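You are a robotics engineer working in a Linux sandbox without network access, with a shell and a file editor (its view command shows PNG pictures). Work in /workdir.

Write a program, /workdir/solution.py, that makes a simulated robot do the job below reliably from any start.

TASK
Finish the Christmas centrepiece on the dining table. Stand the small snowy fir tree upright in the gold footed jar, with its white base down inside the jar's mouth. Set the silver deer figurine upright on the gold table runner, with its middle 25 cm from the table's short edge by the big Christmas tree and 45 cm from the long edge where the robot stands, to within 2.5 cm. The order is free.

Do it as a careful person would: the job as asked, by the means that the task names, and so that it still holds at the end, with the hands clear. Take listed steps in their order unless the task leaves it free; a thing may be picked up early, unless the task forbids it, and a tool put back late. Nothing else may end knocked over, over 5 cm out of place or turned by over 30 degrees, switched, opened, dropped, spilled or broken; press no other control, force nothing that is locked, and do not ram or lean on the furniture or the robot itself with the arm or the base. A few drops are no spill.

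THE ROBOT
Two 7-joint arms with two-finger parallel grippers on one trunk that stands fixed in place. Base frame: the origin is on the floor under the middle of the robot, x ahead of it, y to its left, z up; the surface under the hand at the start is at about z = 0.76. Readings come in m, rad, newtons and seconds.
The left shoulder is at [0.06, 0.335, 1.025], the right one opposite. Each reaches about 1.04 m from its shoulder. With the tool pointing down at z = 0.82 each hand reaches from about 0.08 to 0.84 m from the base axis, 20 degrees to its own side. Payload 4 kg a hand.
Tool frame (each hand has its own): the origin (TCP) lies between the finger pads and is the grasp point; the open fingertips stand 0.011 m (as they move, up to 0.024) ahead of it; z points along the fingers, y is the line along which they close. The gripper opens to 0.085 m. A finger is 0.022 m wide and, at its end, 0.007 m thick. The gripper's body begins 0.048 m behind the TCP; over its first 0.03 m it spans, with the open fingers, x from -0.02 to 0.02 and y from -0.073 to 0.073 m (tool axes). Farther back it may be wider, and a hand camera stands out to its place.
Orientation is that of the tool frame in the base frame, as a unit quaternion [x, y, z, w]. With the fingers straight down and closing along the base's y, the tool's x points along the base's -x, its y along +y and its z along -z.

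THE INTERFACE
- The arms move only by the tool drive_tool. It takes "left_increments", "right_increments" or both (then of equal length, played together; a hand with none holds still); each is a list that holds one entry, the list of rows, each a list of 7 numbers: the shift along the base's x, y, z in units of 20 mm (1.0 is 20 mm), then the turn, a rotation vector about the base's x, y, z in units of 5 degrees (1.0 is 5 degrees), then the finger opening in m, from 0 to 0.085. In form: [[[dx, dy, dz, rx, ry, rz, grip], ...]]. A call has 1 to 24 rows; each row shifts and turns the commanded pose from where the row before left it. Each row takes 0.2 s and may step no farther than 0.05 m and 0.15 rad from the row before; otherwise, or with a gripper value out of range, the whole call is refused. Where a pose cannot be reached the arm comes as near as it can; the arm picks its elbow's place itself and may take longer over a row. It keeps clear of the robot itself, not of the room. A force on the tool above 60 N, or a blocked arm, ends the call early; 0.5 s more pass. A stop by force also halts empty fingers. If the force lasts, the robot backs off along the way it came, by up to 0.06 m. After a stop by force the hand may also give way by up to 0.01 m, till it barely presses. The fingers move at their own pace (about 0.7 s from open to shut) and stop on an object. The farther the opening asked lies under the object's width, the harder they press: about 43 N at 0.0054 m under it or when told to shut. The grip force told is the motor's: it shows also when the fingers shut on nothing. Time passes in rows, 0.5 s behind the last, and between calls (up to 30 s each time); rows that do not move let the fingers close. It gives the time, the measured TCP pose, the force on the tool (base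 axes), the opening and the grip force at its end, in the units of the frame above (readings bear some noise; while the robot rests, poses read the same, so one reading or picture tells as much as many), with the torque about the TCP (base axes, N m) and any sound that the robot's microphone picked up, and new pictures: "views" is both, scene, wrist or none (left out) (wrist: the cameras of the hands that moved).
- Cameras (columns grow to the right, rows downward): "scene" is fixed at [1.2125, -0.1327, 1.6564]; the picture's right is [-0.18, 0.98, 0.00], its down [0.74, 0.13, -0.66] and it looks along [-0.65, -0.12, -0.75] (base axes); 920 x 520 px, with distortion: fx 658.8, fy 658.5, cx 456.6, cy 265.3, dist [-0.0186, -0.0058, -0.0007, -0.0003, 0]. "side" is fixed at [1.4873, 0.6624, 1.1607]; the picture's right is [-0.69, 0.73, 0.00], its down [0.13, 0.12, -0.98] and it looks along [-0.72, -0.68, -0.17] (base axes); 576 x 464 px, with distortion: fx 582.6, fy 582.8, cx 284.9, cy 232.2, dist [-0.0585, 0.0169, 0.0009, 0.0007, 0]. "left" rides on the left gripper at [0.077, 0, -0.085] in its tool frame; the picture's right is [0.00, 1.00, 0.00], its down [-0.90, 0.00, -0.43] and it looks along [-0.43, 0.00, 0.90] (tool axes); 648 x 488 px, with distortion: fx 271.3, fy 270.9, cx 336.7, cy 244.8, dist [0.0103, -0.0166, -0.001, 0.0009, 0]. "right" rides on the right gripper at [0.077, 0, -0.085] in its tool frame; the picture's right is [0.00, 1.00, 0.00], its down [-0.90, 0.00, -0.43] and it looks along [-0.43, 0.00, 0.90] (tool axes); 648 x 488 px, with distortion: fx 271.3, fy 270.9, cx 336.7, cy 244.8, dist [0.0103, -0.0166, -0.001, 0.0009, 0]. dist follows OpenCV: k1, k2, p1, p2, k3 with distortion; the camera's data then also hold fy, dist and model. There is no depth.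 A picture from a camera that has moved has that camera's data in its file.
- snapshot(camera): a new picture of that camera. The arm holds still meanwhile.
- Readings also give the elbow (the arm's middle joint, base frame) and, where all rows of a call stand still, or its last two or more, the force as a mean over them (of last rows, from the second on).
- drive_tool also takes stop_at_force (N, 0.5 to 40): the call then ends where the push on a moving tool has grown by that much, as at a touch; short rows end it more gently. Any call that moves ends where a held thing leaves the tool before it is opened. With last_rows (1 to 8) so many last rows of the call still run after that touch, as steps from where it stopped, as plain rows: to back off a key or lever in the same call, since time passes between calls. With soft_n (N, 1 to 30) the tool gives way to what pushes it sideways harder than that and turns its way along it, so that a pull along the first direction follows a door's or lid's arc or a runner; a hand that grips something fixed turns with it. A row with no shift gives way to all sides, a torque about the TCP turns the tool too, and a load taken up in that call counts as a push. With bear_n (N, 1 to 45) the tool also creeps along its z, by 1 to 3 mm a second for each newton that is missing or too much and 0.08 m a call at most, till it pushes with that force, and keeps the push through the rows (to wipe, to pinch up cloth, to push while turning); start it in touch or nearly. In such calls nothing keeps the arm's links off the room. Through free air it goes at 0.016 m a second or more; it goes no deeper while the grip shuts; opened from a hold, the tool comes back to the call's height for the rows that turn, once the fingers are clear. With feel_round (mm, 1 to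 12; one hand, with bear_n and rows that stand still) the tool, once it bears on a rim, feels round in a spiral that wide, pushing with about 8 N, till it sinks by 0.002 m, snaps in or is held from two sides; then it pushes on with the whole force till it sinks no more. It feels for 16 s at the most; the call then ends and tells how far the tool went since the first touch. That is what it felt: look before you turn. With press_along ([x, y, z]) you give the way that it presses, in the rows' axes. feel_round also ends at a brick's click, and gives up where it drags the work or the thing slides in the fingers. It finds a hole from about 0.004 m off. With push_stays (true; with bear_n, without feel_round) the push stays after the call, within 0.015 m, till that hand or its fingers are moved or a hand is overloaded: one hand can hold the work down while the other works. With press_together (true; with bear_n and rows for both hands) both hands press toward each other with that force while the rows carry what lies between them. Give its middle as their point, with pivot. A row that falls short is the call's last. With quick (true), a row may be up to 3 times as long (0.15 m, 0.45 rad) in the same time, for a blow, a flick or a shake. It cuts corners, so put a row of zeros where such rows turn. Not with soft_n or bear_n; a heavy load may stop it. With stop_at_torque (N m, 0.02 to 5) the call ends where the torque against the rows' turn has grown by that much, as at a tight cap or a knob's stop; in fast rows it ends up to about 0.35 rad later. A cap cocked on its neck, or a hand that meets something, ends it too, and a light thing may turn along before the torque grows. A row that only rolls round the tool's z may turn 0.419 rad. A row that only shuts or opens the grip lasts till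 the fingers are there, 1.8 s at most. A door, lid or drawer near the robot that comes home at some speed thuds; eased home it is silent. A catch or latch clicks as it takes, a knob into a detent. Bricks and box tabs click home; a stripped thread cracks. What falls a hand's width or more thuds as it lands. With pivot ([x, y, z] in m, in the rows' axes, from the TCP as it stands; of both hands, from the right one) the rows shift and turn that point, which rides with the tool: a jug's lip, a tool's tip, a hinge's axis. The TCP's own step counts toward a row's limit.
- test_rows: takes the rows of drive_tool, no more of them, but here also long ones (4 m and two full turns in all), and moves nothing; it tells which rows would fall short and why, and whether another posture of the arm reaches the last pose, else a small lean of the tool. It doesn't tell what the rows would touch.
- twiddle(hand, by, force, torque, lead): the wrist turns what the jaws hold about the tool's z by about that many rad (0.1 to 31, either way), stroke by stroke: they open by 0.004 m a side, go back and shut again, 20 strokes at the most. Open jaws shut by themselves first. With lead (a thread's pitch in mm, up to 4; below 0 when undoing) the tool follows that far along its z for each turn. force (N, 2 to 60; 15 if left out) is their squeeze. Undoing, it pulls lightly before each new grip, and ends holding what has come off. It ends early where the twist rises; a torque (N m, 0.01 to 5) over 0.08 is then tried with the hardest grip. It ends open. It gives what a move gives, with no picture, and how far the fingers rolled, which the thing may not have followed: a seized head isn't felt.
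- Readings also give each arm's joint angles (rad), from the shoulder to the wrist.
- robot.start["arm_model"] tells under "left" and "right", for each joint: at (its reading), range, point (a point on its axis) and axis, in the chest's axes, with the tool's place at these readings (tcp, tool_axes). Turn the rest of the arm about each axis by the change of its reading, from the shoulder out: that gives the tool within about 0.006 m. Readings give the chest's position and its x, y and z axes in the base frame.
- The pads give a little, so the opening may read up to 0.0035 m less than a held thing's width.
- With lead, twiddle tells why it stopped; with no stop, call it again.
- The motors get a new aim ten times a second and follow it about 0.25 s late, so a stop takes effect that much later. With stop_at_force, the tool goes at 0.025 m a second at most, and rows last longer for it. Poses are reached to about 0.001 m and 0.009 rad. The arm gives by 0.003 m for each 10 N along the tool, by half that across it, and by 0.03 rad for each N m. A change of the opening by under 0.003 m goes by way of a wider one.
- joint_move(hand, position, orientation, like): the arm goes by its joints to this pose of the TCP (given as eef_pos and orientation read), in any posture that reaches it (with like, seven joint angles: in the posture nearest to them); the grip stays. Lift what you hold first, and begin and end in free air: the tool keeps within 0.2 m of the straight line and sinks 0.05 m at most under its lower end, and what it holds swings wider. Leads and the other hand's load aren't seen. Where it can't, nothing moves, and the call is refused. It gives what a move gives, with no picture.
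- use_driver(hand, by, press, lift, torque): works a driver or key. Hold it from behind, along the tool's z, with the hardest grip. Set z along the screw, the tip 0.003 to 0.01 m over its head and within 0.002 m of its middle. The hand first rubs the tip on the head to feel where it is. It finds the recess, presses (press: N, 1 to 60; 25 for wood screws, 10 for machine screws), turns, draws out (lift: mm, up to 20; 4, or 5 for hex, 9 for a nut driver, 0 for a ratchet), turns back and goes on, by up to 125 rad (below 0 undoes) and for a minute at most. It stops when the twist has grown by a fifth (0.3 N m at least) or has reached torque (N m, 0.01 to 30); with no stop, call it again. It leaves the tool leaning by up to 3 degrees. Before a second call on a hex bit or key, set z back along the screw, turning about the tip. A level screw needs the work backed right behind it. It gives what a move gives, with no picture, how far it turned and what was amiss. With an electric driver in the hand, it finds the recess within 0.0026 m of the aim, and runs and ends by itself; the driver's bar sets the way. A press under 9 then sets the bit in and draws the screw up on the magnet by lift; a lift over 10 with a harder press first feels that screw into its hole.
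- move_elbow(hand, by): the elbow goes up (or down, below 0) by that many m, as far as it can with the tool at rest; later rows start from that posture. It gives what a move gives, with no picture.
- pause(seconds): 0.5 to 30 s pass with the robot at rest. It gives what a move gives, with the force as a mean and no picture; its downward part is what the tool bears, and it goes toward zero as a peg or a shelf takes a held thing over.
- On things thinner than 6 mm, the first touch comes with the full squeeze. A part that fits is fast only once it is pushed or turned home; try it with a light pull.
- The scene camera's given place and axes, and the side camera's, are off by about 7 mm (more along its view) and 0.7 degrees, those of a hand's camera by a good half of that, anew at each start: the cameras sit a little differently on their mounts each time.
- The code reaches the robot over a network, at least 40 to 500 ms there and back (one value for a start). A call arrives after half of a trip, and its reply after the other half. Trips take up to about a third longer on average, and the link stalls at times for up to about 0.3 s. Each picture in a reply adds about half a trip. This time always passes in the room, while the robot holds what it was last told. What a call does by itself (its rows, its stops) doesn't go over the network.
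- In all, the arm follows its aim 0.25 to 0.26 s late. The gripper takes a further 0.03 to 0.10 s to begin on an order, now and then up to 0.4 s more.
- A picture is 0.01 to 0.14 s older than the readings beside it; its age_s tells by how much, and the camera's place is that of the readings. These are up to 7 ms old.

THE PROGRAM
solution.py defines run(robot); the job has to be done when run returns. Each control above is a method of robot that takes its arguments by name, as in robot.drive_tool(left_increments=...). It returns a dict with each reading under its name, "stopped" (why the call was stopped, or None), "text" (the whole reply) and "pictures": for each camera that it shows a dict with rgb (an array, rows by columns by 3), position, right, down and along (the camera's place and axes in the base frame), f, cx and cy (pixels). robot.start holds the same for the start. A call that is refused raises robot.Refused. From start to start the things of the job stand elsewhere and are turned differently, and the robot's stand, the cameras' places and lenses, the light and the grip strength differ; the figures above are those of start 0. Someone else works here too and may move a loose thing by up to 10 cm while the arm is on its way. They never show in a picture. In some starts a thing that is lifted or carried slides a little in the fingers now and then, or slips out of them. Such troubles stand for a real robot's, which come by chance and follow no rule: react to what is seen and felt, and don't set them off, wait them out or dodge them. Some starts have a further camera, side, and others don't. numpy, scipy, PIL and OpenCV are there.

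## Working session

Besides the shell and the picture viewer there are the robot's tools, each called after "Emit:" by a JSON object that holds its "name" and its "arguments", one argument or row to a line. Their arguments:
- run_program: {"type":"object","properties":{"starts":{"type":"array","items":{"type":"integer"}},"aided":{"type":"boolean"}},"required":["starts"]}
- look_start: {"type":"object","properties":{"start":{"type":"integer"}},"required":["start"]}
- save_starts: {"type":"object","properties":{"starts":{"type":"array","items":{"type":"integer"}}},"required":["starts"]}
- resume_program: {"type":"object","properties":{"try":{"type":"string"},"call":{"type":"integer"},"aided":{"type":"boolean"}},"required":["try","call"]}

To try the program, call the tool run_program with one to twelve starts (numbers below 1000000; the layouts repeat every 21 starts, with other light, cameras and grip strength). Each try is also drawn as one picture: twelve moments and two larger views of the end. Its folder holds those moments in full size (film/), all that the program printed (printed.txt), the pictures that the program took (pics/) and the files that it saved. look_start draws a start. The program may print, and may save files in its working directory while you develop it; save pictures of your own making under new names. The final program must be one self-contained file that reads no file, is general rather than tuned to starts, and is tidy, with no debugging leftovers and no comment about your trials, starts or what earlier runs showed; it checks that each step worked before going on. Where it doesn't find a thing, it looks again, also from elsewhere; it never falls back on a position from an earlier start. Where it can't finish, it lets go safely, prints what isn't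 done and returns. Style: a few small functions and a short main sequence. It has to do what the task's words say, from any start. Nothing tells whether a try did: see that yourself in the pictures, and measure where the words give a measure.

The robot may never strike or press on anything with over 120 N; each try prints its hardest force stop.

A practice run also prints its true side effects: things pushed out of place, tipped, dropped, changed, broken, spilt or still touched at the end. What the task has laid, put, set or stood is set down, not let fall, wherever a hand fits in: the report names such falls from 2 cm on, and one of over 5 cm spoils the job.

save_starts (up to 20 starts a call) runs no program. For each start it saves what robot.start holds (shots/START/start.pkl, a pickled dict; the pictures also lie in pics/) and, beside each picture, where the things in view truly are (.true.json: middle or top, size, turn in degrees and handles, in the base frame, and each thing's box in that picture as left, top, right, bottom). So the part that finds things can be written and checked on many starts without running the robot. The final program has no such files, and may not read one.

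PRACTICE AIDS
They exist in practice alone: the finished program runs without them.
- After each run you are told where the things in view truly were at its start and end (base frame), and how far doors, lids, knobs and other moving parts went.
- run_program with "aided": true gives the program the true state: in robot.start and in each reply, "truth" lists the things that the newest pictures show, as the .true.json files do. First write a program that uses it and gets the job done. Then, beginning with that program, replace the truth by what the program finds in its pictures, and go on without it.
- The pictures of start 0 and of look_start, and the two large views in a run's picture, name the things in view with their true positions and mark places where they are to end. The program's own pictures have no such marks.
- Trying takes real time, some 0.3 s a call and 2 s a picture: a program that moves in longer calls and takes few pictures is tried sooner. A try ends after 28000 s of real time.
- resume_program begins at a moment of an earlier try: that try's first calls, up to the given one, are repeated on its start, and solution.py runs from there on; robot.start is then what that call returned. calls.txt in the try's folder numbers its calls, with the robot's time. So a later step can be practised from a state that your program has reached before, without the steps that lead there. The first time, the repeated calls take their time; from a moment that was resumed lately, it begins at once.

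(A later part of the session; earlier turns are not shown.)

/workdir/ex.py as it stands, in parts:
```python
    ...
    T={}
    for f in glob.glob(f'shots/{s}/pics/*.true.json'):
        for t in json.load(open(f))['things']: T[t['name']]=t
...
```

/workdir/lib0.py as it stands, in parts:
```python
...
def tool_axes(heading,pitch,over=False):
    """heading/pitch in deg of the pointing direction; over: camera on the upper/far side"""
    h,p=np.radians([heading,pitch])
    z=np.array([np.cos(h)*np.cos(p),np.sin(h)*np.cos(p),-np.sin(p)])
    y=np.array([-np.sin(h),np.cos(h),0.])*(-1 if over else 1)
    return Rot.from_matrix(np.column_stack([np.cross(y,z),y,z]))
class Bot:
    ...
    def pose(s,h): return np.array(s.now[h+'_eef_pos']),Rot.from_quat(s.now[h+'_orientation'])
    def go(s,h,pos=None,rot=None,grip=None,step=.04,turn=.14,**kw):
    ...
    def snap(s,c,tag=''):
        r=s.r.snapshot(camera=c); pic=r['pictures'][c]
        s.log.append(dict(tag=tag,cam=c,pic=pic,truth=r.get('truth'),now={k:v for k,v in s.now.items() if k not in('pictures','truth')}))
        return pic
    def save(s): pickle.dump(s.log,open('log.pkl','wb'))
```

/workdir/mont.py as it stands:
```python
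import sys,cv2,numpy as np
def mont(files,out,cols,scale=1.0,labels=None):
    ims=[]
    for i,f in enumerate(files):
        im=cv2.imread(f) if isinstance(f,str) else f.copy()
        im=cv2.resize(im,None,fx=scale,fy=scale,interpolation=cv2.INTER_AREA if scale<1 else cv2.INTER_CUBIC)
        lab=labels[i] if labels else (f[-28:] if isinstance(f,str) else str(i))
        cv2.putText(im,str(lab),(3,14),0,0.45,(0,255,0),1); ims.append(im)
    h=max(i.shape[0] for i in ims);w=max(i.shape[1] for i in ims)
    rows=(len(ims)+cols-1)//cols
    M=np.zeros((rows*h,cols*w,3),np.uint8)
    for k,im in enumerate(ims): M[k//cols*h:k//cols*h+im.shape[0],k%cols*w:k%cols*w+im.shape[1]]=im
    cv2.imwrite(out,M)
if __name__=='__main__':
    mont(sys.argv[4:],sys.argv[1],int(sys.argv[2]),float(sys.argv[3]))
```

View /workdir/v/a.png

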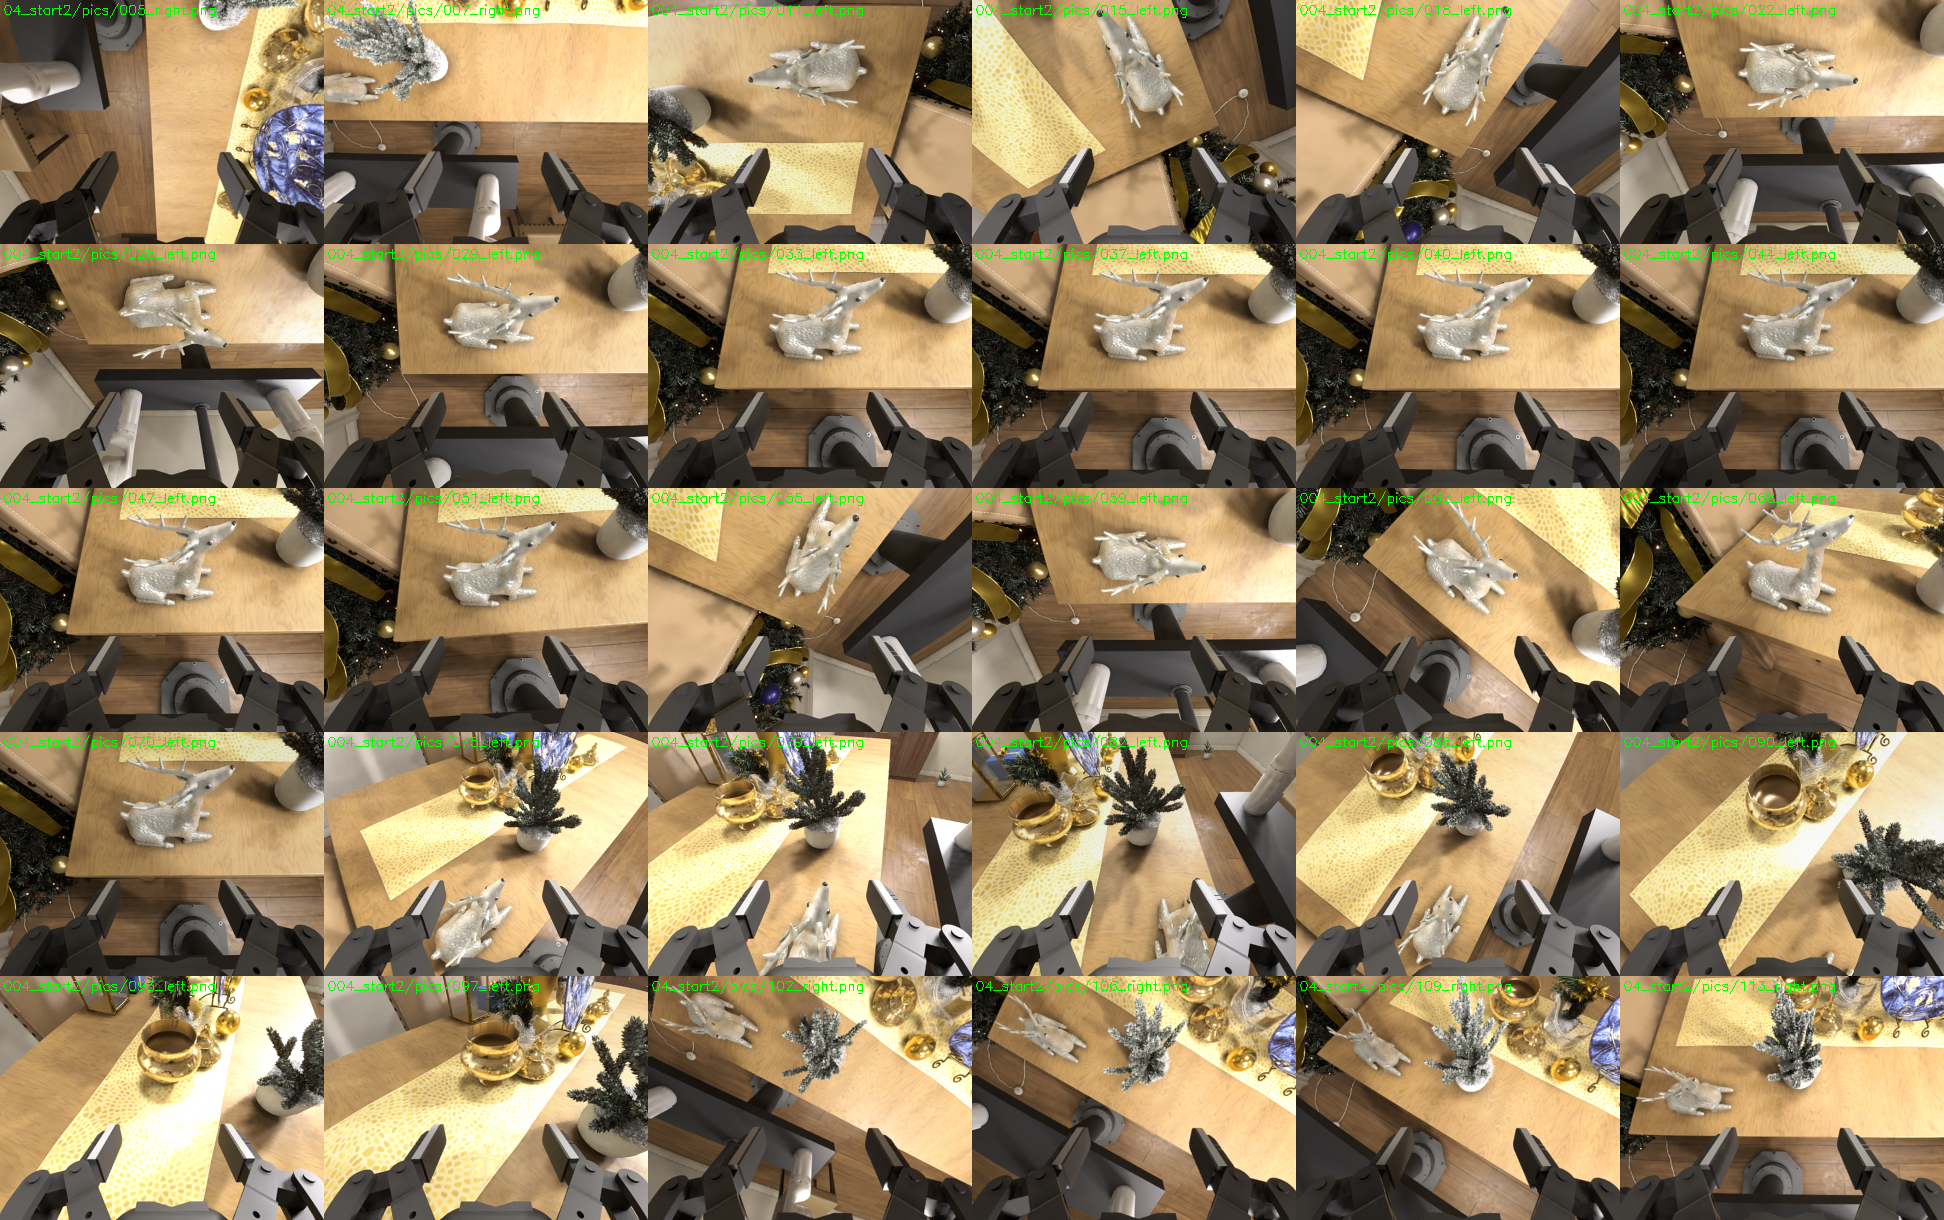

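```bash
cd /workdir; cat > vis.py <<'E'
import numpy as np,cv2,pickle,itertools
from scipy.spatial.transform import Rotation as Rot
from scipy.optimize import least_squares
class Cam:
    def __init__(s,pic,mount=np.zeros(6)):
        s.rgb=pic['rgb']; s.K=np.array([[pic['f'],0,pic['cx']],[0,pic.get('fy',pic['f']),pic['cy']],[0,0,1.]]); s.dist=np.array(pic.get('dist',np.zeros(5)),float)
        s.R0=Rot.from_matrix(np.column_stack([pic['right'],pic['down'],pic['along']])).as_matrix(); s.p0=np.array(pic['position']); s.set(mount)
    def set(s,m):
        s.p=s.p0+s.R0@m[:3]; s.R=s.R0@Rot.from_rotvec(m[3:]).as_matrix(); return s
    def proj(s,P):
        q=(np.asarray(P)-s.p)@s.R; z=np.maximum(q[...,2],1e-3); x=q[...,0]/z;y=q[...,1]/z; r=np.minimum(x*x+y*y,2.6)
        k1,k2,p1,p2,k3=s.dist; g=1+r*(k1+r*(k2+r*k3))
        return np.stack([(x*g+2*p1*x*y+p2*(r+2*x*x))*s.K[0,0]+s.K[0,2],(y*g+p1*(r+2*y*y)+2*p2*x*y)*s.K[1,1]+s.K[1,2]],-1)
    def local(s,uv):
        n=cv2.undistortPointsIter(np.array(uv,float).reshape(-1,1,2),s.K,s.dist,None,None,(3,30,1e-6)).reshape(-1,2)
        d=np.c_[n,np.ones(len(n))]; return d/np.linalg.norm(d,axis=1)[:,None]
    def rays(s,uv): return s.local(uv)@s.R.T
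    def onz(s,uv,z):
        d=s.rays(uv); return s.p+d*((z-s.p[2])/d[:,2])[:,None]
def fmask():
    m=np.ones((488,648),np.uint8)
    cv2.fillPoly(m,[np.array([[0,420],[50,375],[140,365],[200,285],[258,285],[258,350],[225,430],[450,430],[425,340],[425,285],[485,285],[540,365],[648,385],[648,488],[0,488]])],0)
    return m
def ortho(c,x0,x1,y0,y1,z,res):
    X,Y=np.meshgrid(np.arange(x1,x0,-res),np.arange(y1,y0,-res),indexing='ij')
    P=np.stack([X,Y,X*0+z],-1); uv=c.proj(P).astype(np.float32)
    return cv2.remap(c.rgb,uv[...,0],uv[...,1],cv2.INTER_LINEAR),P,uv
def calib(cams,verbose=True):
    sift=cv2.SIFT_create(contrastThreshold=.02); F=[]
    for c in cams:
        k,d=sift.detectAndCompute(cv2.cvtColor(c.rgb,cv2.COLOR_RGB2GRAY),fmask()); F.append((c.local([np.array(p.pt)-.25 for p in k]),d))
    M=[]
    for i,j in itertools.combinations(range(len(cams)),2):
        if np.linalg.norm(cams[i].p0-cams[j].p0)<.04: continue
        m=[a for a,b in cv2.BFMatcher().knnMatch(F[i][1],F[j][1],k=2) if a.distance<.7*b.distance]
        if len(m)>8: M.append((i,j,F[i][0][[a.queryIdx for a in m]],F[j][0][[a.trainIdx for a in m]]))
    def res(m):
        for c in cams:c.set(m)
        out=[]
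        for i,j,a,b in M:
            a=a@cams[i].R.T;b=b@cams[j].R.T;t=cams[j].p-cams[i].p
            na=np.cross(t,a);nb=np.cross(t,b)
            out.append(271*(na*b).sum(1)/np.sqrt((na**2).sum(1)+(nb**2).sum(1)))
        return np.concatenate(out)
    m=np.zeros(6)
    for sc in(2,.4): m=least_squares(res,m,loss='cauchy',f_scale=sc,x_scale=.005).x
    r=res(m)
    if verbose: print('n',len(r),'med',np.median(abs(r)).round(3),'was',np.median(abs(res(0*m))).round(3),'mm',(m[:3]*1e3).round(1),'deg',np.degrees(m[3:]).round(2))
    res(m); return m
E
cat > t1.py <<'E'
from vis import *
L=pickle.load(open('runs/004_start2/log.pkl','rb'))
out={}
for h in('left','right'):
    cams=[]
    for l in L:
        if l['cam']==h:
            c=Cam(l['pic'])
            if not cams or np.linalg.norm(cams[-1].p-c.p)>.02: cams.append(c)
    print(len(cams)); calib(cams[:3]); calib(cams[::2]);calib(cams[1::2]); calib(cams); out[h]=cams
pickle.dump(out,open('cams4.pkl','wb'))
from mont import mont
ims=[]
for c in [out['left'][i] for i in(0,6,11,14)]+[out['right'][i] for i in (4,6)]:
    f=c.rgb.astype(float)+4
    s=np.log(f[...,0]/f[...,2])
    ims.append(cv2.applyColorMap(np.clip(s*255,0,255).astype(np.uint8),cv2.COLORMAP_JET))
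mont(ims,'v/a.png',3)
E
python3 t1.py
```

```text
19
n 62 med 0.258 was 0.799 mm [    829.3 -118344.5  -55785.6] deg [ 0.27 -0.62  1.74]
n 2162 med 0.135 was 0.738 mm [-0.5 -0.6  1.2] deg [ 0.21 -0.11  0.27]
n 2068 med 0.133 was 0.855 mm [-0.7 -0.5  1.6] deg [ 0.22 -0.11  0.25]
n 9808 med 0.136 was 0.679 mm [-0.6 -0.6  1.6] deg [ 0.2  -0.11  0.26]
7
n 99 med 0.189 was 0.846 mm [  1.7 -12.5  32.2] deg [ 0.12  0.3  -1.24]
n 197 med 0.189 was 1.705 mm [-3.3 -1.5  0.3] deg [ 0.13  0.08 -0.55]
n 232 med 0.1 was 0.379 mm [ 0.5 -2.8  5.9] deg [ 0.18 -0.1  -0.43]
n 1267 med 0.141 was 0.42 mm [ 0.3 -2.7  4.9] deg [ 0.15 -0.06 -0.38]
```

View /workdir/v/a.png

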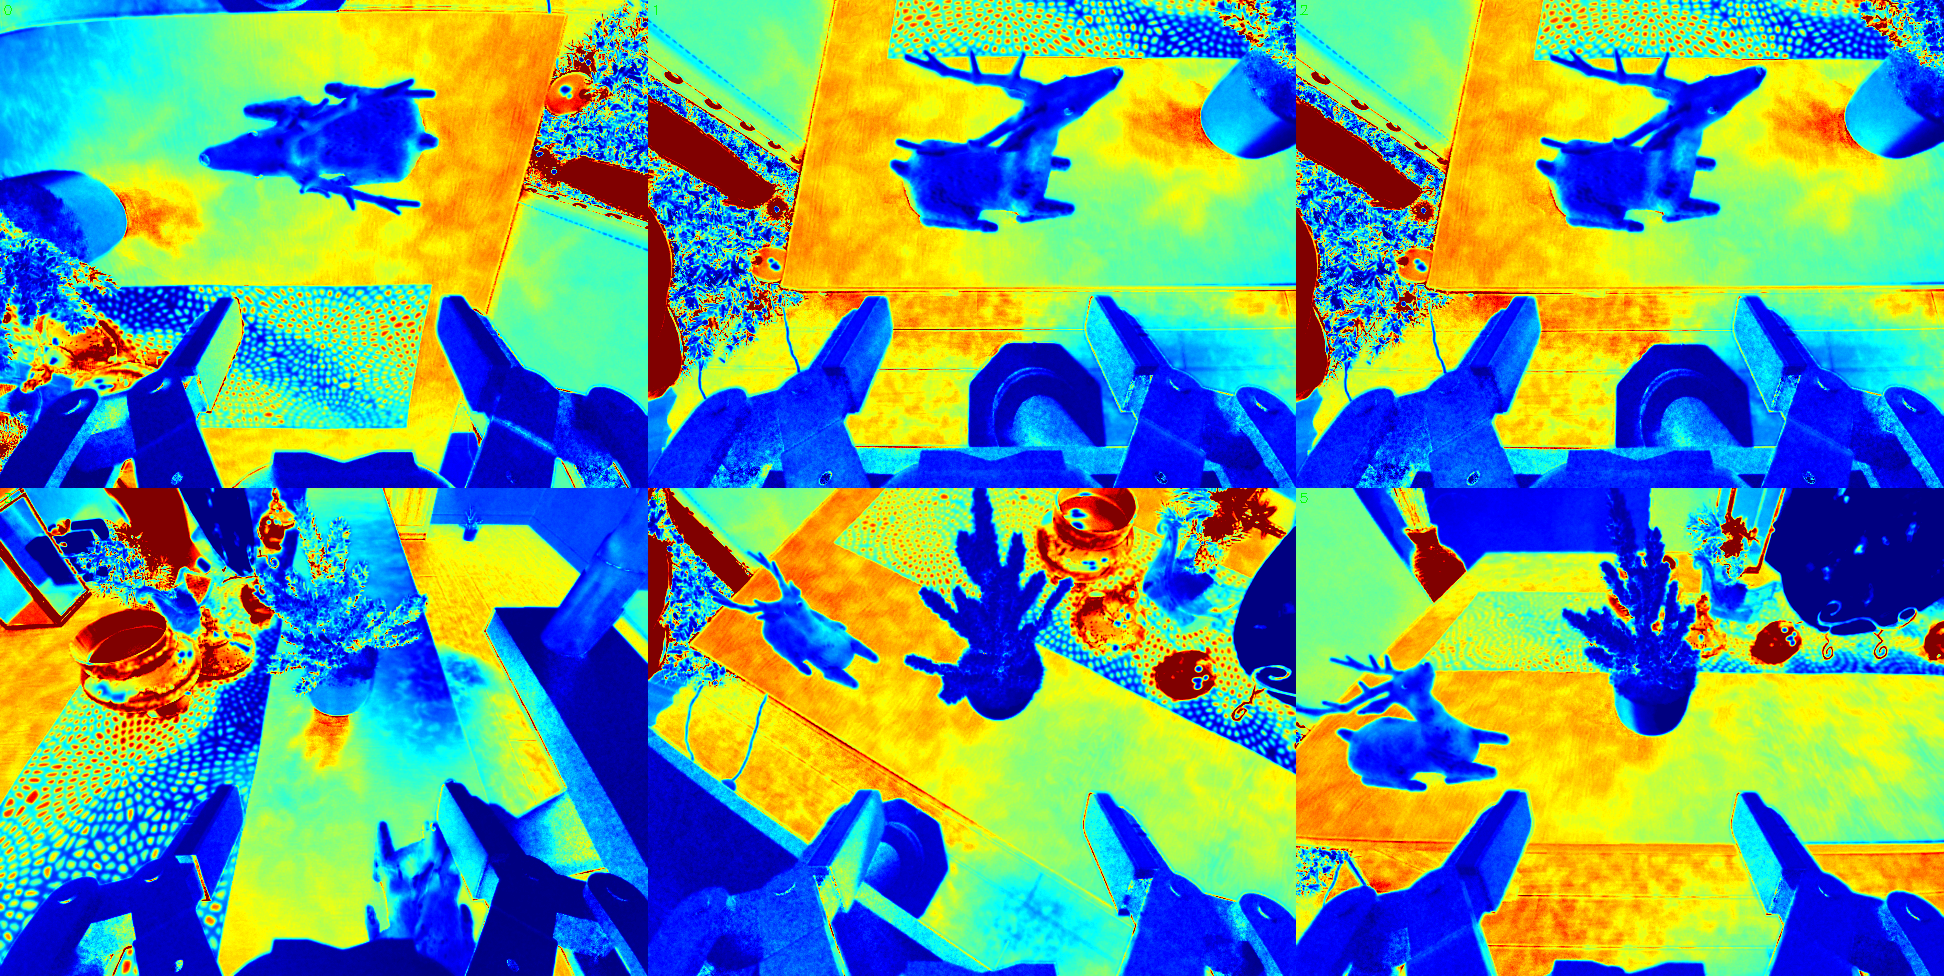

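```bash
cd /workdir; cat > t2.py <<'E'
from vis import *
from mont import mont
C=pickle.load(open('cams4.pkl','rb')); cams=C['left']+C['right']
def carve(c0,half,h,res,fg,tol):
    g=[np.arange(-half,half,res),np.arange(-half,half,res),np.arange(0,h,res)]
    P=np.stack(np.meshgrid(*g,indexing='ij'),-1).astype(np.float32)+np.float32([c0[0],c0[1],.76])
    n=np.zeros(P.shape[:3],int)
    for c in cams:
        bg=~fg(c.rgb.astype(float)+4)
        uv=c.proj(P).round().astype(int); ok=(uv[...,0]>=0)&(uv[...,0]<648)&(uv[...,1]>=0)&(uv[...,1]<488)
        n+=ok&bg[uv[...,1].clip(0,487),uv[...,0].clip(0,647)]
    return n<=tol,g
def draw(V,g,res,S=2500):
    ims=[]
    for ax,fl in((0,0),(1,0),(2,1)):
        W=np.flip(V,ax) if fl else V
        d=W.argmax(ax)/W.shape[ax]; im=cv2.applyColorMap((255-d*255).astype(np.uint8),cv2.COLORMAP_TURBO); im[~W.any(ax)]=0
        a,b=[g[i] for i in range(3) if i!=ax]
        im=np.ascontiguousarray(im.transpose(1,0,2)[::-1]); im=cv2.resize(im,None,fx=res*S,fy=res*S,interpolation=0)
        for t in np.arange(-.3,.31,.02):
            u=int((t-a[0]+res/2)*S); v=im.shape[0]-int((t-b[0]+res/2)*S)
            cv2.line(im,(u,0),(u,2000),(90,90,90));cv2.line(im,(0,v),(2000,v),(90,90,90))
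            cv2.putText(im,'%d'%round(t*100),(u,im.shape[0]-3),0,.4,(255,255,255));cv2.putText(im,'%d'%round(t*100),(0,v),0,.4,(255,255,255))
        ims.append(im)
    return ims
if __name__=='__main__':
    V,g=carve([.469,.164],.12,.19,.002,lambda f:np.log(f[...,0]/f[...,2])<.42,1); pickle.dump((V,g),open('deerV.pkl','wb'))
    a=draw(V,g,.002)
    V,g=carve([.553,-.122],.12,.31,.002,lambda f:(np.log(f[...,0]/f[...,2])<.42)|(f[...,0]<50),1); pickle.dump((V,g),open('treeV.pkl','wb'))
    mont(a+draw(V,g,.002),'v/a.png',3,labels=['yz','xz','xy']*2)
E
python3 t2.py
```

```text
(no output)
```

View /workdir/v/a.png

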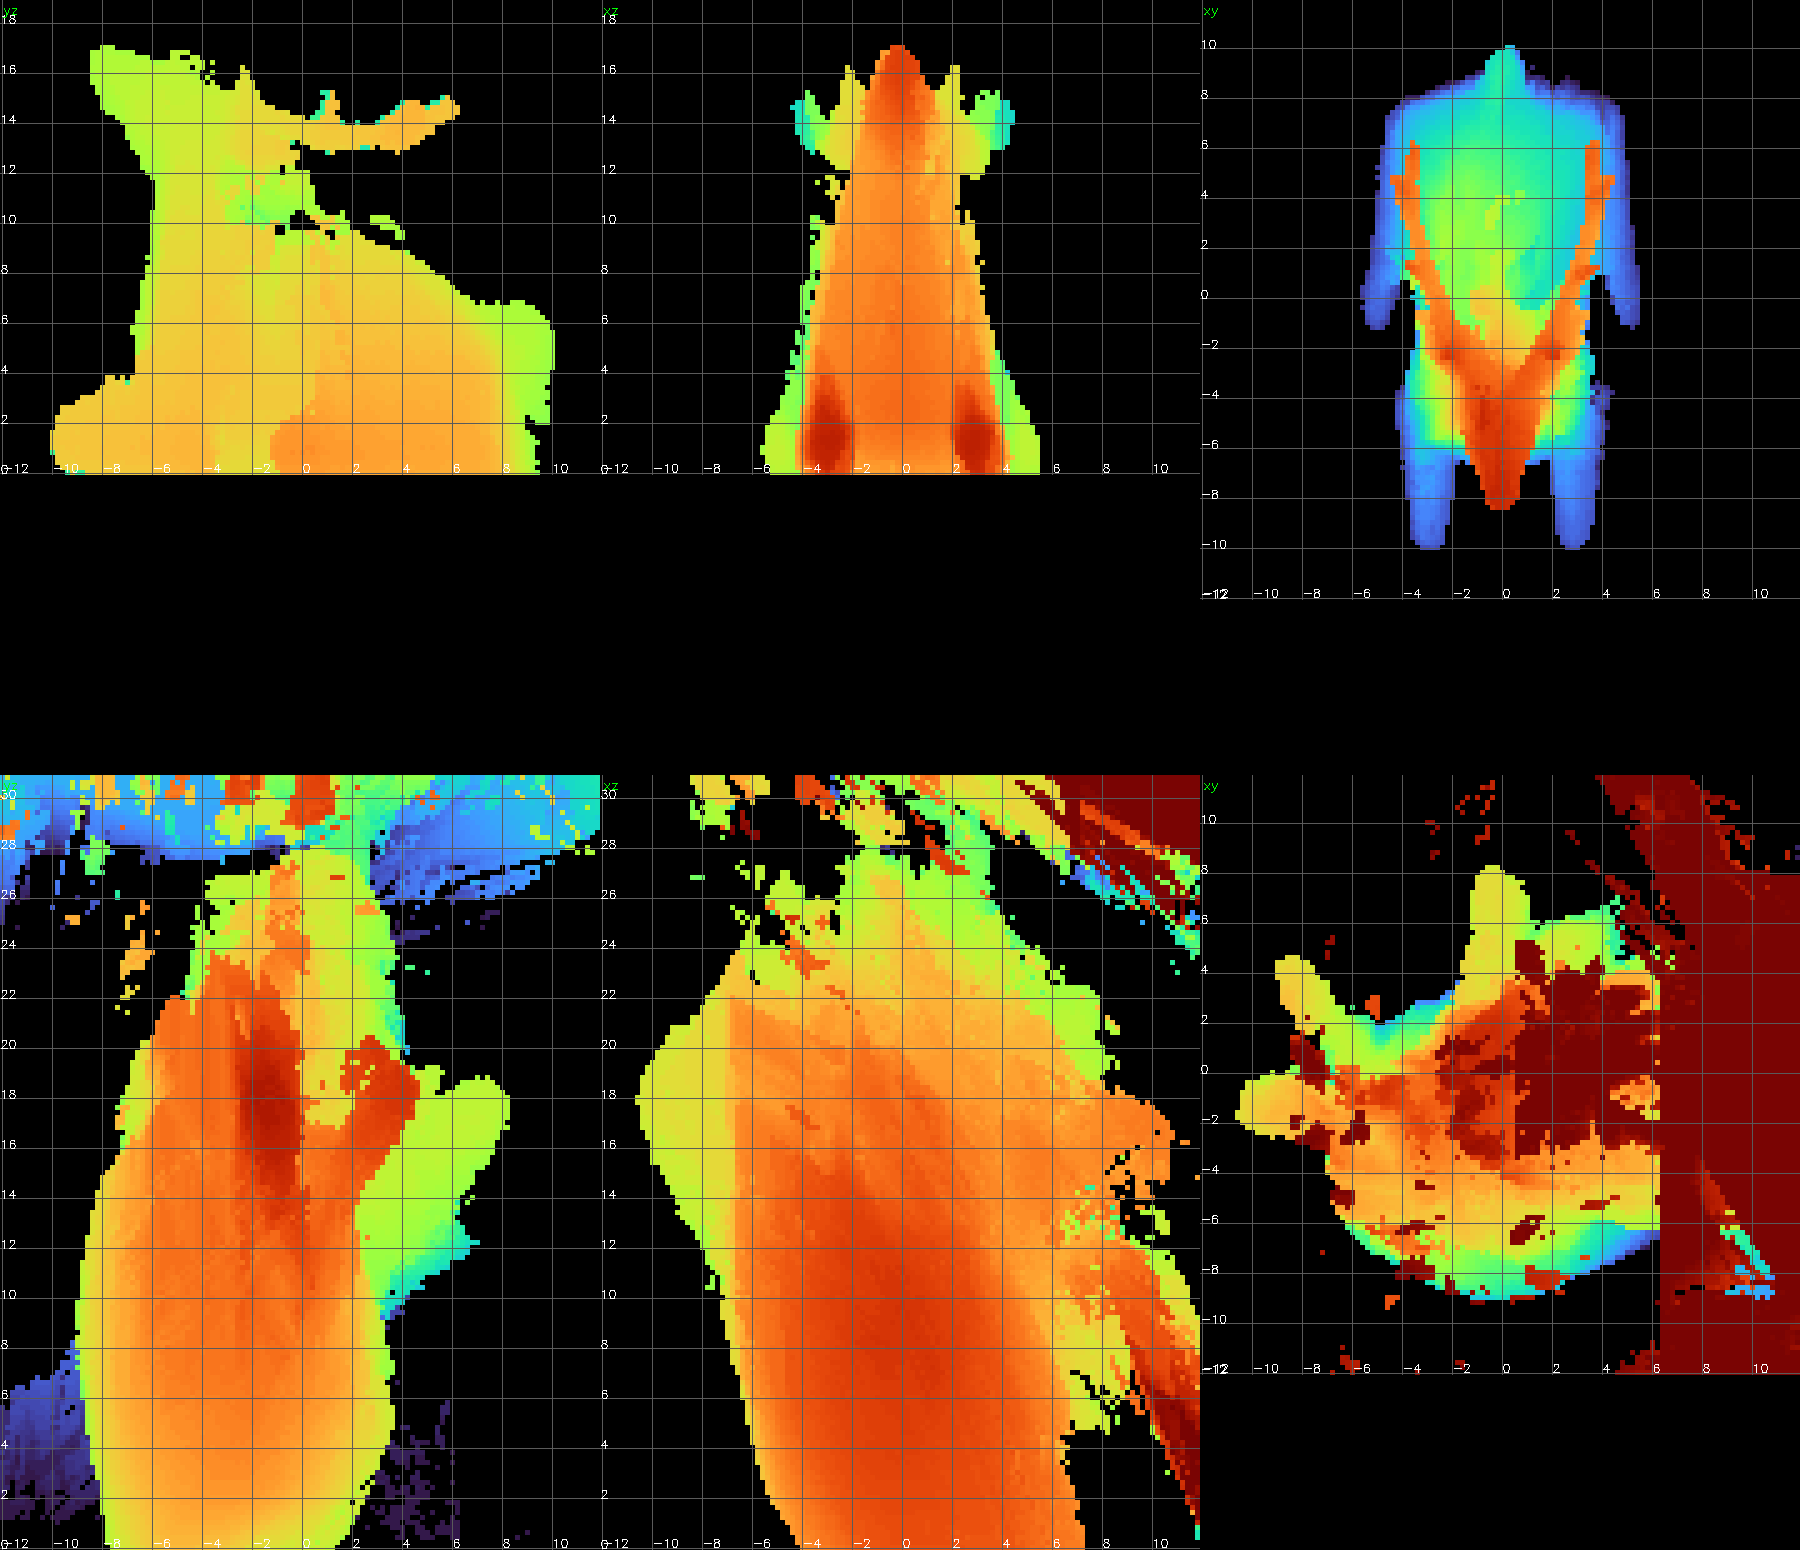

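```bash
cd /workdir; cat >> vis.py <<'E'
import json,glob
def truth(s):
    T={}
    for f in glob.glob(f'shots/{s}/pics/*.true.json'):
        for t in json.load(open(f))['things']: T[t['name']]=t
    return T
def elev(c,c0,half,h,u=None,S=2000,gain=1):
    c0=np.array([c0[0],c0[1],.76])
    if u is None:
        d=c0-c.p; u=np.array([d[1],-d[0],0]); u/=np.linalg.norm(u)
    A,Z=np.meshgrid(np.arange(-half,half,1/S),np.arange(h,-.03,-1/S))
    uv=c.proj(c0+A[...,None]*np.array(u)+Z[...,None]*np.array([0,0,1.])).astype(np.float32)
    im=cv2.remap(c.rgb[...,::-1],uv[...,0],uv[...,1],cv2.INTER_CUBIC); im=(255*(im/255.)**(1/gain)).astype(np.uint8); ov=im.copy()
    for t in np.arange(-.3,.5,.02):
        x=int((t+half)*S);y=int((h-t)*S)
        cv2.line(ov,(x,0),(x,3000),(255,255,0));cv2.line(ov,(0,y),(3000,y),(255,255,0))
    im=cv2.addWeighted(im,.75,ov,.25,0)
    for t in np.arange(-.3,.5,.02):
        x=int((t+half)*S);y=int((h-t)*S)
        cv2.putText(im,'%d'%round(t*100),(x,im.shape[0]-3),0,.4,(0,0,255));cv2.putText(im,'%d'%round(t*100),(0,y),0,.4,(0,0,255))
    return im
E
cat > t3.py <<'E'
from vis import *
from mont import mont
ims=[];lab=[]
for s in (32,5,16,13):
    d=pickle.load(open(f'shots/{s}/start.pkl','rb'));T=truth(s);t=T['small snowy fir tree'];c=Cam(d['pictures']['side'])
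    a=np.radians(t['yaw']); p=np.array(t['centre'][:2])+.025*np.array([np.cos(a),np.sin(a)])
    ims.append(elev(c,p,.115,.31,gain=1.5)); lab.append('%d az %.0f'%(s,(np.degrees(np.arctan2(*(c.p[:2]-p)[::-1]))-t['yaw'])%360))
C=pickle.load(open('cams4.pkl','rb'))
ims+=[elev(C['left'][13],[.553,-.147],.115,.31,gain=1.5),elev(C['right'][6],[.553,-.147],.115,.31)]
ims+=[elev(C['left'][18],[.84,-.148],.115,.31)]
d=pickle.load(open(f'shots/26/start.pkl','rb'));ims+=[elev(Cam(d['pictures']['side']),truth(26)['deer figurine']['centre'],.115,.31,u=[0,1,0])]
mont(ims,'v/a.png',4,labels=lab+['']*4)
E
python3 t3.py
```

```text
(no output)
```

View /workdir/v/a.png

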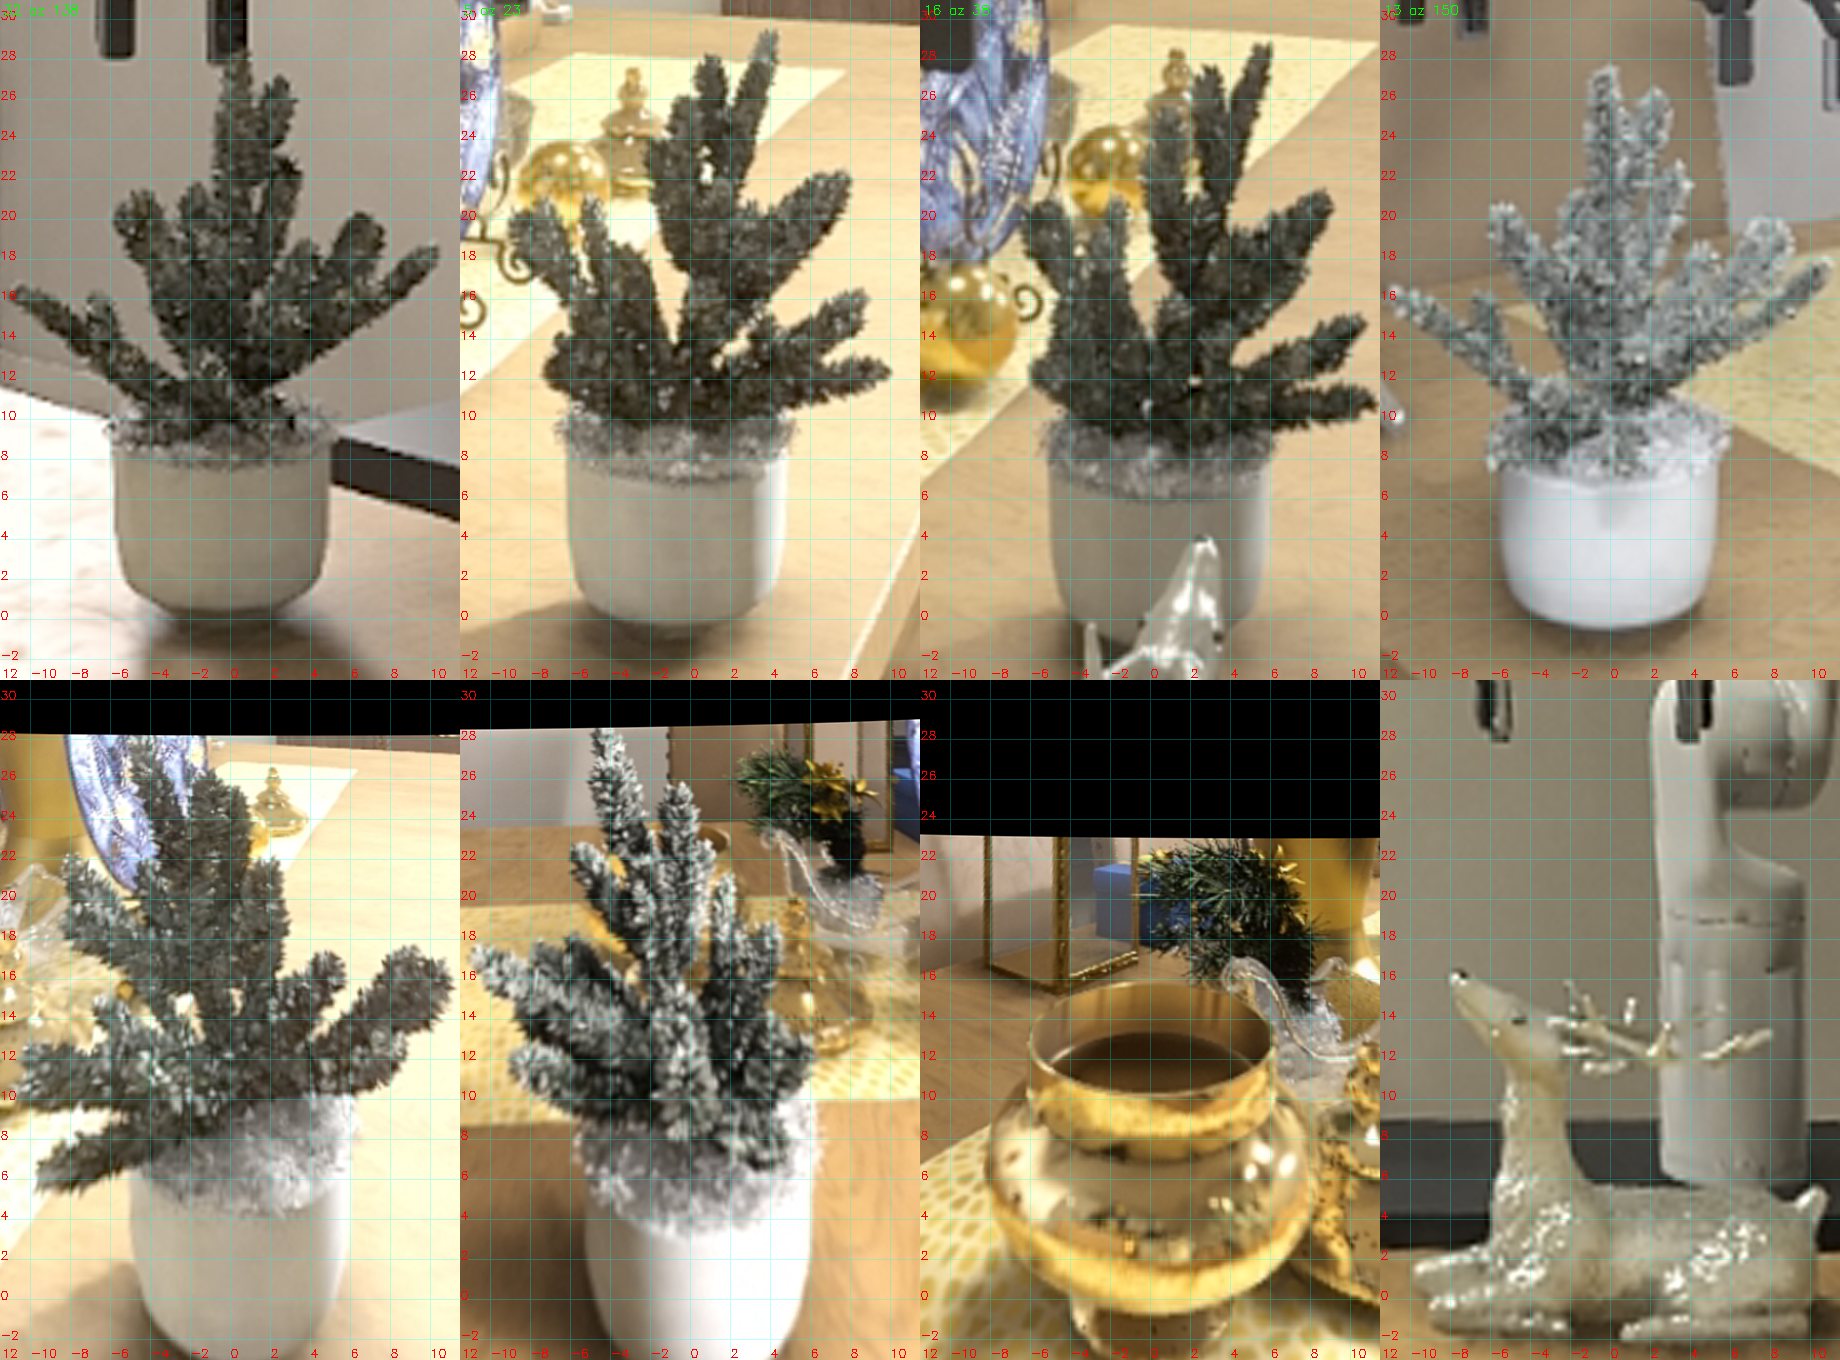

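```bash
cd /workdir; cat > kin.py <<'E'
import numpy as np,pickle
from scipy.spatial.transform import Rotation as Rot
from scipy.optimize import least_squares
AM=pickle.load(open('/workdir/shots/0/start.pkl','rb'))['arm_model']
def fk(h,q):
    m=AM[h];R=np.eye(3);t=np.zeros(3);pts=[]
    for a,p,ax,qq in zip(m['at'],m['point'],m['axis'],q):
        p=np.array(p);pts.append(R@p+t+[0,0,1.0248]); r=Rot.from_rotvec(np.array(ax)*(qq-a)).as_matrix(); t=t+R@(p-r@p);R=R@r
    return R@m['tcp']+t+[0,0,1.0248],Rot.from_matrix(R@np.array(m['tool_axes']).T),np.array(pts)
def ik(h,pos,rot,q0):
    lo,hi=np.array(AM[h]['range']).T
    def f(q):
        p,r,_=fk(h,q); return np.r_[p-pos,.3*(r*rot.inv()).as_rotvec(),.002*(q-q0)]
    s=least_squares(f,np.clip(q0,lo+.01,hi-.01),bounds=(lo,hi)); return s.x,np.linalg.norm(s.fun[:6])
E
cat > p1.py <<'E'
def run(robot):
    b=Bot(robot)
    T={t['name']:t for t in robot.start['truth']}
    tree=np.array(T['small snowy fir tree']['centre']); deer=np.array(T['deer figurine']['centre']); jar=np.array([.84,-.148,.85])
    def st(h,tag):
        b.now=robot.pause(seconds=2.0); b.snap('scene',tag); b.snap(h,tag)
        print('##',tag,b.pose(h)[0],b.now[h+'_ft_force'],b.now[h+'_torque'],b.now[h+'_finger_gap'],[(t['name'][:5],t['centre'],t['yaw'],t['tilt']) for t in b.log[-2]['truth'] if t['name'][:4] in('deer','smal','foot')])
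    for h in('left','right'):
        p,r=b.pose(h); b.go(h,[p[0],p[1],1.17])
    b.go('right',[.42,-.35,1.17],tool_axes(-90,90))
    b.go('right',[.42,-.35,1.17],tool_axes(0,80,True))
    R=tool_axes(90,78,False); g=deer+[0,-.047,0]; g[2]=.76+.125
    b.go('left',g-R.apply([0,0,.1]),R); b.go('left',g,step=.01,stop_at_force=4); st('left','open')
    b.go('left',grip=0); st('left','shut')
    b.go('left',g+[0,0,.04],step=.01); st('left','lift'); print(b.now['text'])
    R2=tool_axes(-15,78,False)
    b.go('left',[.755,.162,g[2]+.04],R2,step=.02); st('left','carry')
    b.go('left',[.755,.162,g[2]-.005],R2,step=.004,stop_at_force=4); st('left','down')
    b.go('left',grip=.085); b.go('left',b.pose('left')[0]-R2.apply([0,0,.1])); st('left','off')
    b.go('left',[.5,.2,1.1],tool_axes(-70,50,False))
    R=tool_axes(20,50,True); g=np.array([.562,-.129,.985])
    b.go('right',g-R.apply([0,0,.15]),R);st('right','pre'); b.go('right',g,step=.01,stop_at_force=4); st('right','open'); b.snap('left')
    b.go('right',grip=0); st('right','shut'); b.snap('left')
    b.go('right',g+[0,0,.04],step=.01); st('right','lift'); b.snap('left')
    b.go('right',g+[0,0,.15],step=.01); st('right','lift'); b.snap('left')
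    b.save()
E
cat lib0.py p1.py > solution.py
```

```text
(no output)
```

Emit:
{"name": "run_program", "arguments": {
  "starts": [2],
  "aided": true
}}

```text
start 2: the program ran to its end; ended at 84 s after 55 calls; force stops 0; side effects: fir is still touched; picture: runs/005_start2/film.png
truly, at the start (base frame, m): small snowy fir tree middle [0.553, -0.122, 0.905], turned -90.0 degrees; deer figurine middle [0.469, 0.164, 0.844], turned -90.0 degrees; table runner middle [0.846, -0.613, 0.761], its own corners [[0.673, 0.305, 0.761], [0.672, -1.527, 0.761], [1.017, -1.529, 0.761], [1.017, 0.302, 0.761]], 100% lying open; glitter bauble middle [0.496, 0.513, 1.035], turned -11.0 degrees; hammered ball ornament middle [0.716, -0.397, 0.798], turned -120.0 degrees; jar lid middle [0.77, -0.257, 0.816], turned -50.0 degrees; pine sprig middle [0.881, -0.303, 0.913], turned -115.0 degrees; footed jar middle [0.84, -0.148, 0.829], turned -90.0 degrees; tuft of snow batting middle [0.866, -0.332, 0.823]; bauble middle [0.394, 0.611, 0.912], turned -28.0 degrees; toy sleigh middle [0.857, -0.349, 0.831], turned -115.0 degrees
truly, at the end (base frame, m): small snowy fir tree middle [0.542, -0.1, 1.061], turned -92.0 degrees; jar top [0.84, -0.148, 0.803], turned -90.0 degrees; deer figurine middle [0.741, 0.168, 0.846], turned 144.0 degrees; table runner middle [0.853, -0.62, 0.762], its own corners [[0.785, 0.255, 0.798], [0.672, -1.527, 0.761], [1.017, -1.529, 0.761], [1.054, 0.25, 0.761]], 98% lying open; glitter bauble middle [0.496, 0.513, 1.035], turned -11.0 degrees; pine sprig middle [0.881, -0.303, 0.913], turned -115.0 degrees; footed jar middle [0.84, -0.148, 0.829], turned -90.0 degrees; jar lid middle [0.77, -0.257, 0.816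], turned -50.0 degrees
0.3, -1.0] T [0.0, 0.05, 0.01] gap 0.0848 0.1 q [0.059, 0.935, -0.703, 0.59, 0.602, 1.524, 2.972]
## off [0.7376 0.169  1.0267] [-0.1, -0.2, 0.4] [0.0, -0.01, 0.0] 0.0848 [('small', [0.553, -0.122, 0.905], -90.0, 0), ('deer ', [0.741, 0.168, 0.846], 144.0, 2), ('foote', [0.84, -0.148, 0.829], -90.0, 0)]
STOP stopped in row 8 (left hand): the arm was blocked; the commanded pose is now the measured one
left t 50.3 to [0.5 0.2 1.1] err [ 0.0062 -0.0042  0.0046] 2.9 F [-0.2, -0.5, -1.1] T [0.03, 0.01, 0.01] gap 0.0848 0.0 q [-0.67, 1.339, -2.391, 1.695, 1.216, 1.63, 3.058]
right t 52.3 to [ 0.471 -0.162  1.1  ] err [-0.0028 -0.0023 -0.0014] 0.2 F [0.0, -1.3, 0.0] T [0.09, 0.02, 0.06] gap 0.085 0.1 q [-0.321, -0.141, -0.623, 2.023, -0.185, 0.545, 0.147]
## pre [ 0.4684 -0.1635  1.0988] [0.1, 1.0, 0.8] [0.03, 0.02, -0.01] 0.085 [('small', [0.553, -0.122, 0.905], -90.0, 0), ('deer ', [0.741, 0.168, 0.846], 144.0, 2)]
right t 62.5 to [ 0.562 -0.129  0.985] err [0.0034 0.0039 0.0001] 0.2 F [0.2, 1.1, 0.6] T [-0.02, 0.0, 0.04] gap 0.085 0.1 q [0.098, 0.297, -0.377, 2.016, 0.801, 0.209, -0.803]
## open [ 0.5654 -0.1256  0.985 ] [-0.3, 0.0, -0.1] [-0.02, 0.02, 0.01] 0.085 [('small', [0.553, -0.122, 0.905], -90.0, 0), ('deer ', [0.741, 0.168, 0.846], 144.0, 2), ('foote', [0.84, -0.148, 0.829], -90.0, 0)]
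right t 68.0 to [ 0.565 -0.126  0.985] err [-0.0002  0.0002  0.0006] 0.2 F [0.2, -0.4, 0.8] T [0.12, 0.02, -0.02] gap 0.0395 26.8 q [0.099, 0.293, -0.372, 2.019, 0.803, 0.204, -0.808]
## shut [ 0.5651 -0.1254  0.9856] [-0.4, 0.5, 2.5] [0.13, 0.06, -0.04] 0.0395 [('small', [0.545, -0.096, 0.912], -92.0, 19), ('deer ', [0.741, 0.168, 0.846], 144.0, 2), ('foote', [0.84, -0.148, 0.829], -90.0, 0)]
right t 73.2 to [ 0.562 -0.129  1.025] err [ 0.0008 -0.0004  0.0014] 0.3 F [1.0, 0.9, -0.2] T [-0.05, -0.05, 0.01] gap 0.0392 26.8 q [-0.093, 0.244, -0.59, 1.951, 0.606, 0.335, -0.592]
## lift [ 0.5627 -0.1294  1.0263] [0.4, 0.8, -0.9] [-0.02, -0.01, 0.0] 0.0392 [('small', [0.543, -0.1, 0.952], -91.0, 19), ('deer ', [0.741, 0.168, 0.846], 144.0, 2), ('foote', [0.84, -0.148, 0.829], -90.0, 0)]
right t 80.1 to [ 0.562 -0.129  1.135] err [ 0.0003 -0.0007 -0.0004] 0.0 F [0.2, 0.1, -1.3] T [0.0, 0.01, -0.02] gap 0.0392 26.6 q [-0.342, 0.152, -0.846, 1.698, 0.304, 0.66, -0.281]
## lift [ 0.5621 -0.1294  1.1347] [0.4, 0.5, -1.6] [-0.02, -0.02, 0.0] 0.0392 [('small', [0.542, -0.1, 1.061], -92.0, 19), ('deer ', [0.741, 0.168, 0.846], 144.0, 2), ('foote', [0.84, -0.148, 0.829], -90.0, 0)]
```

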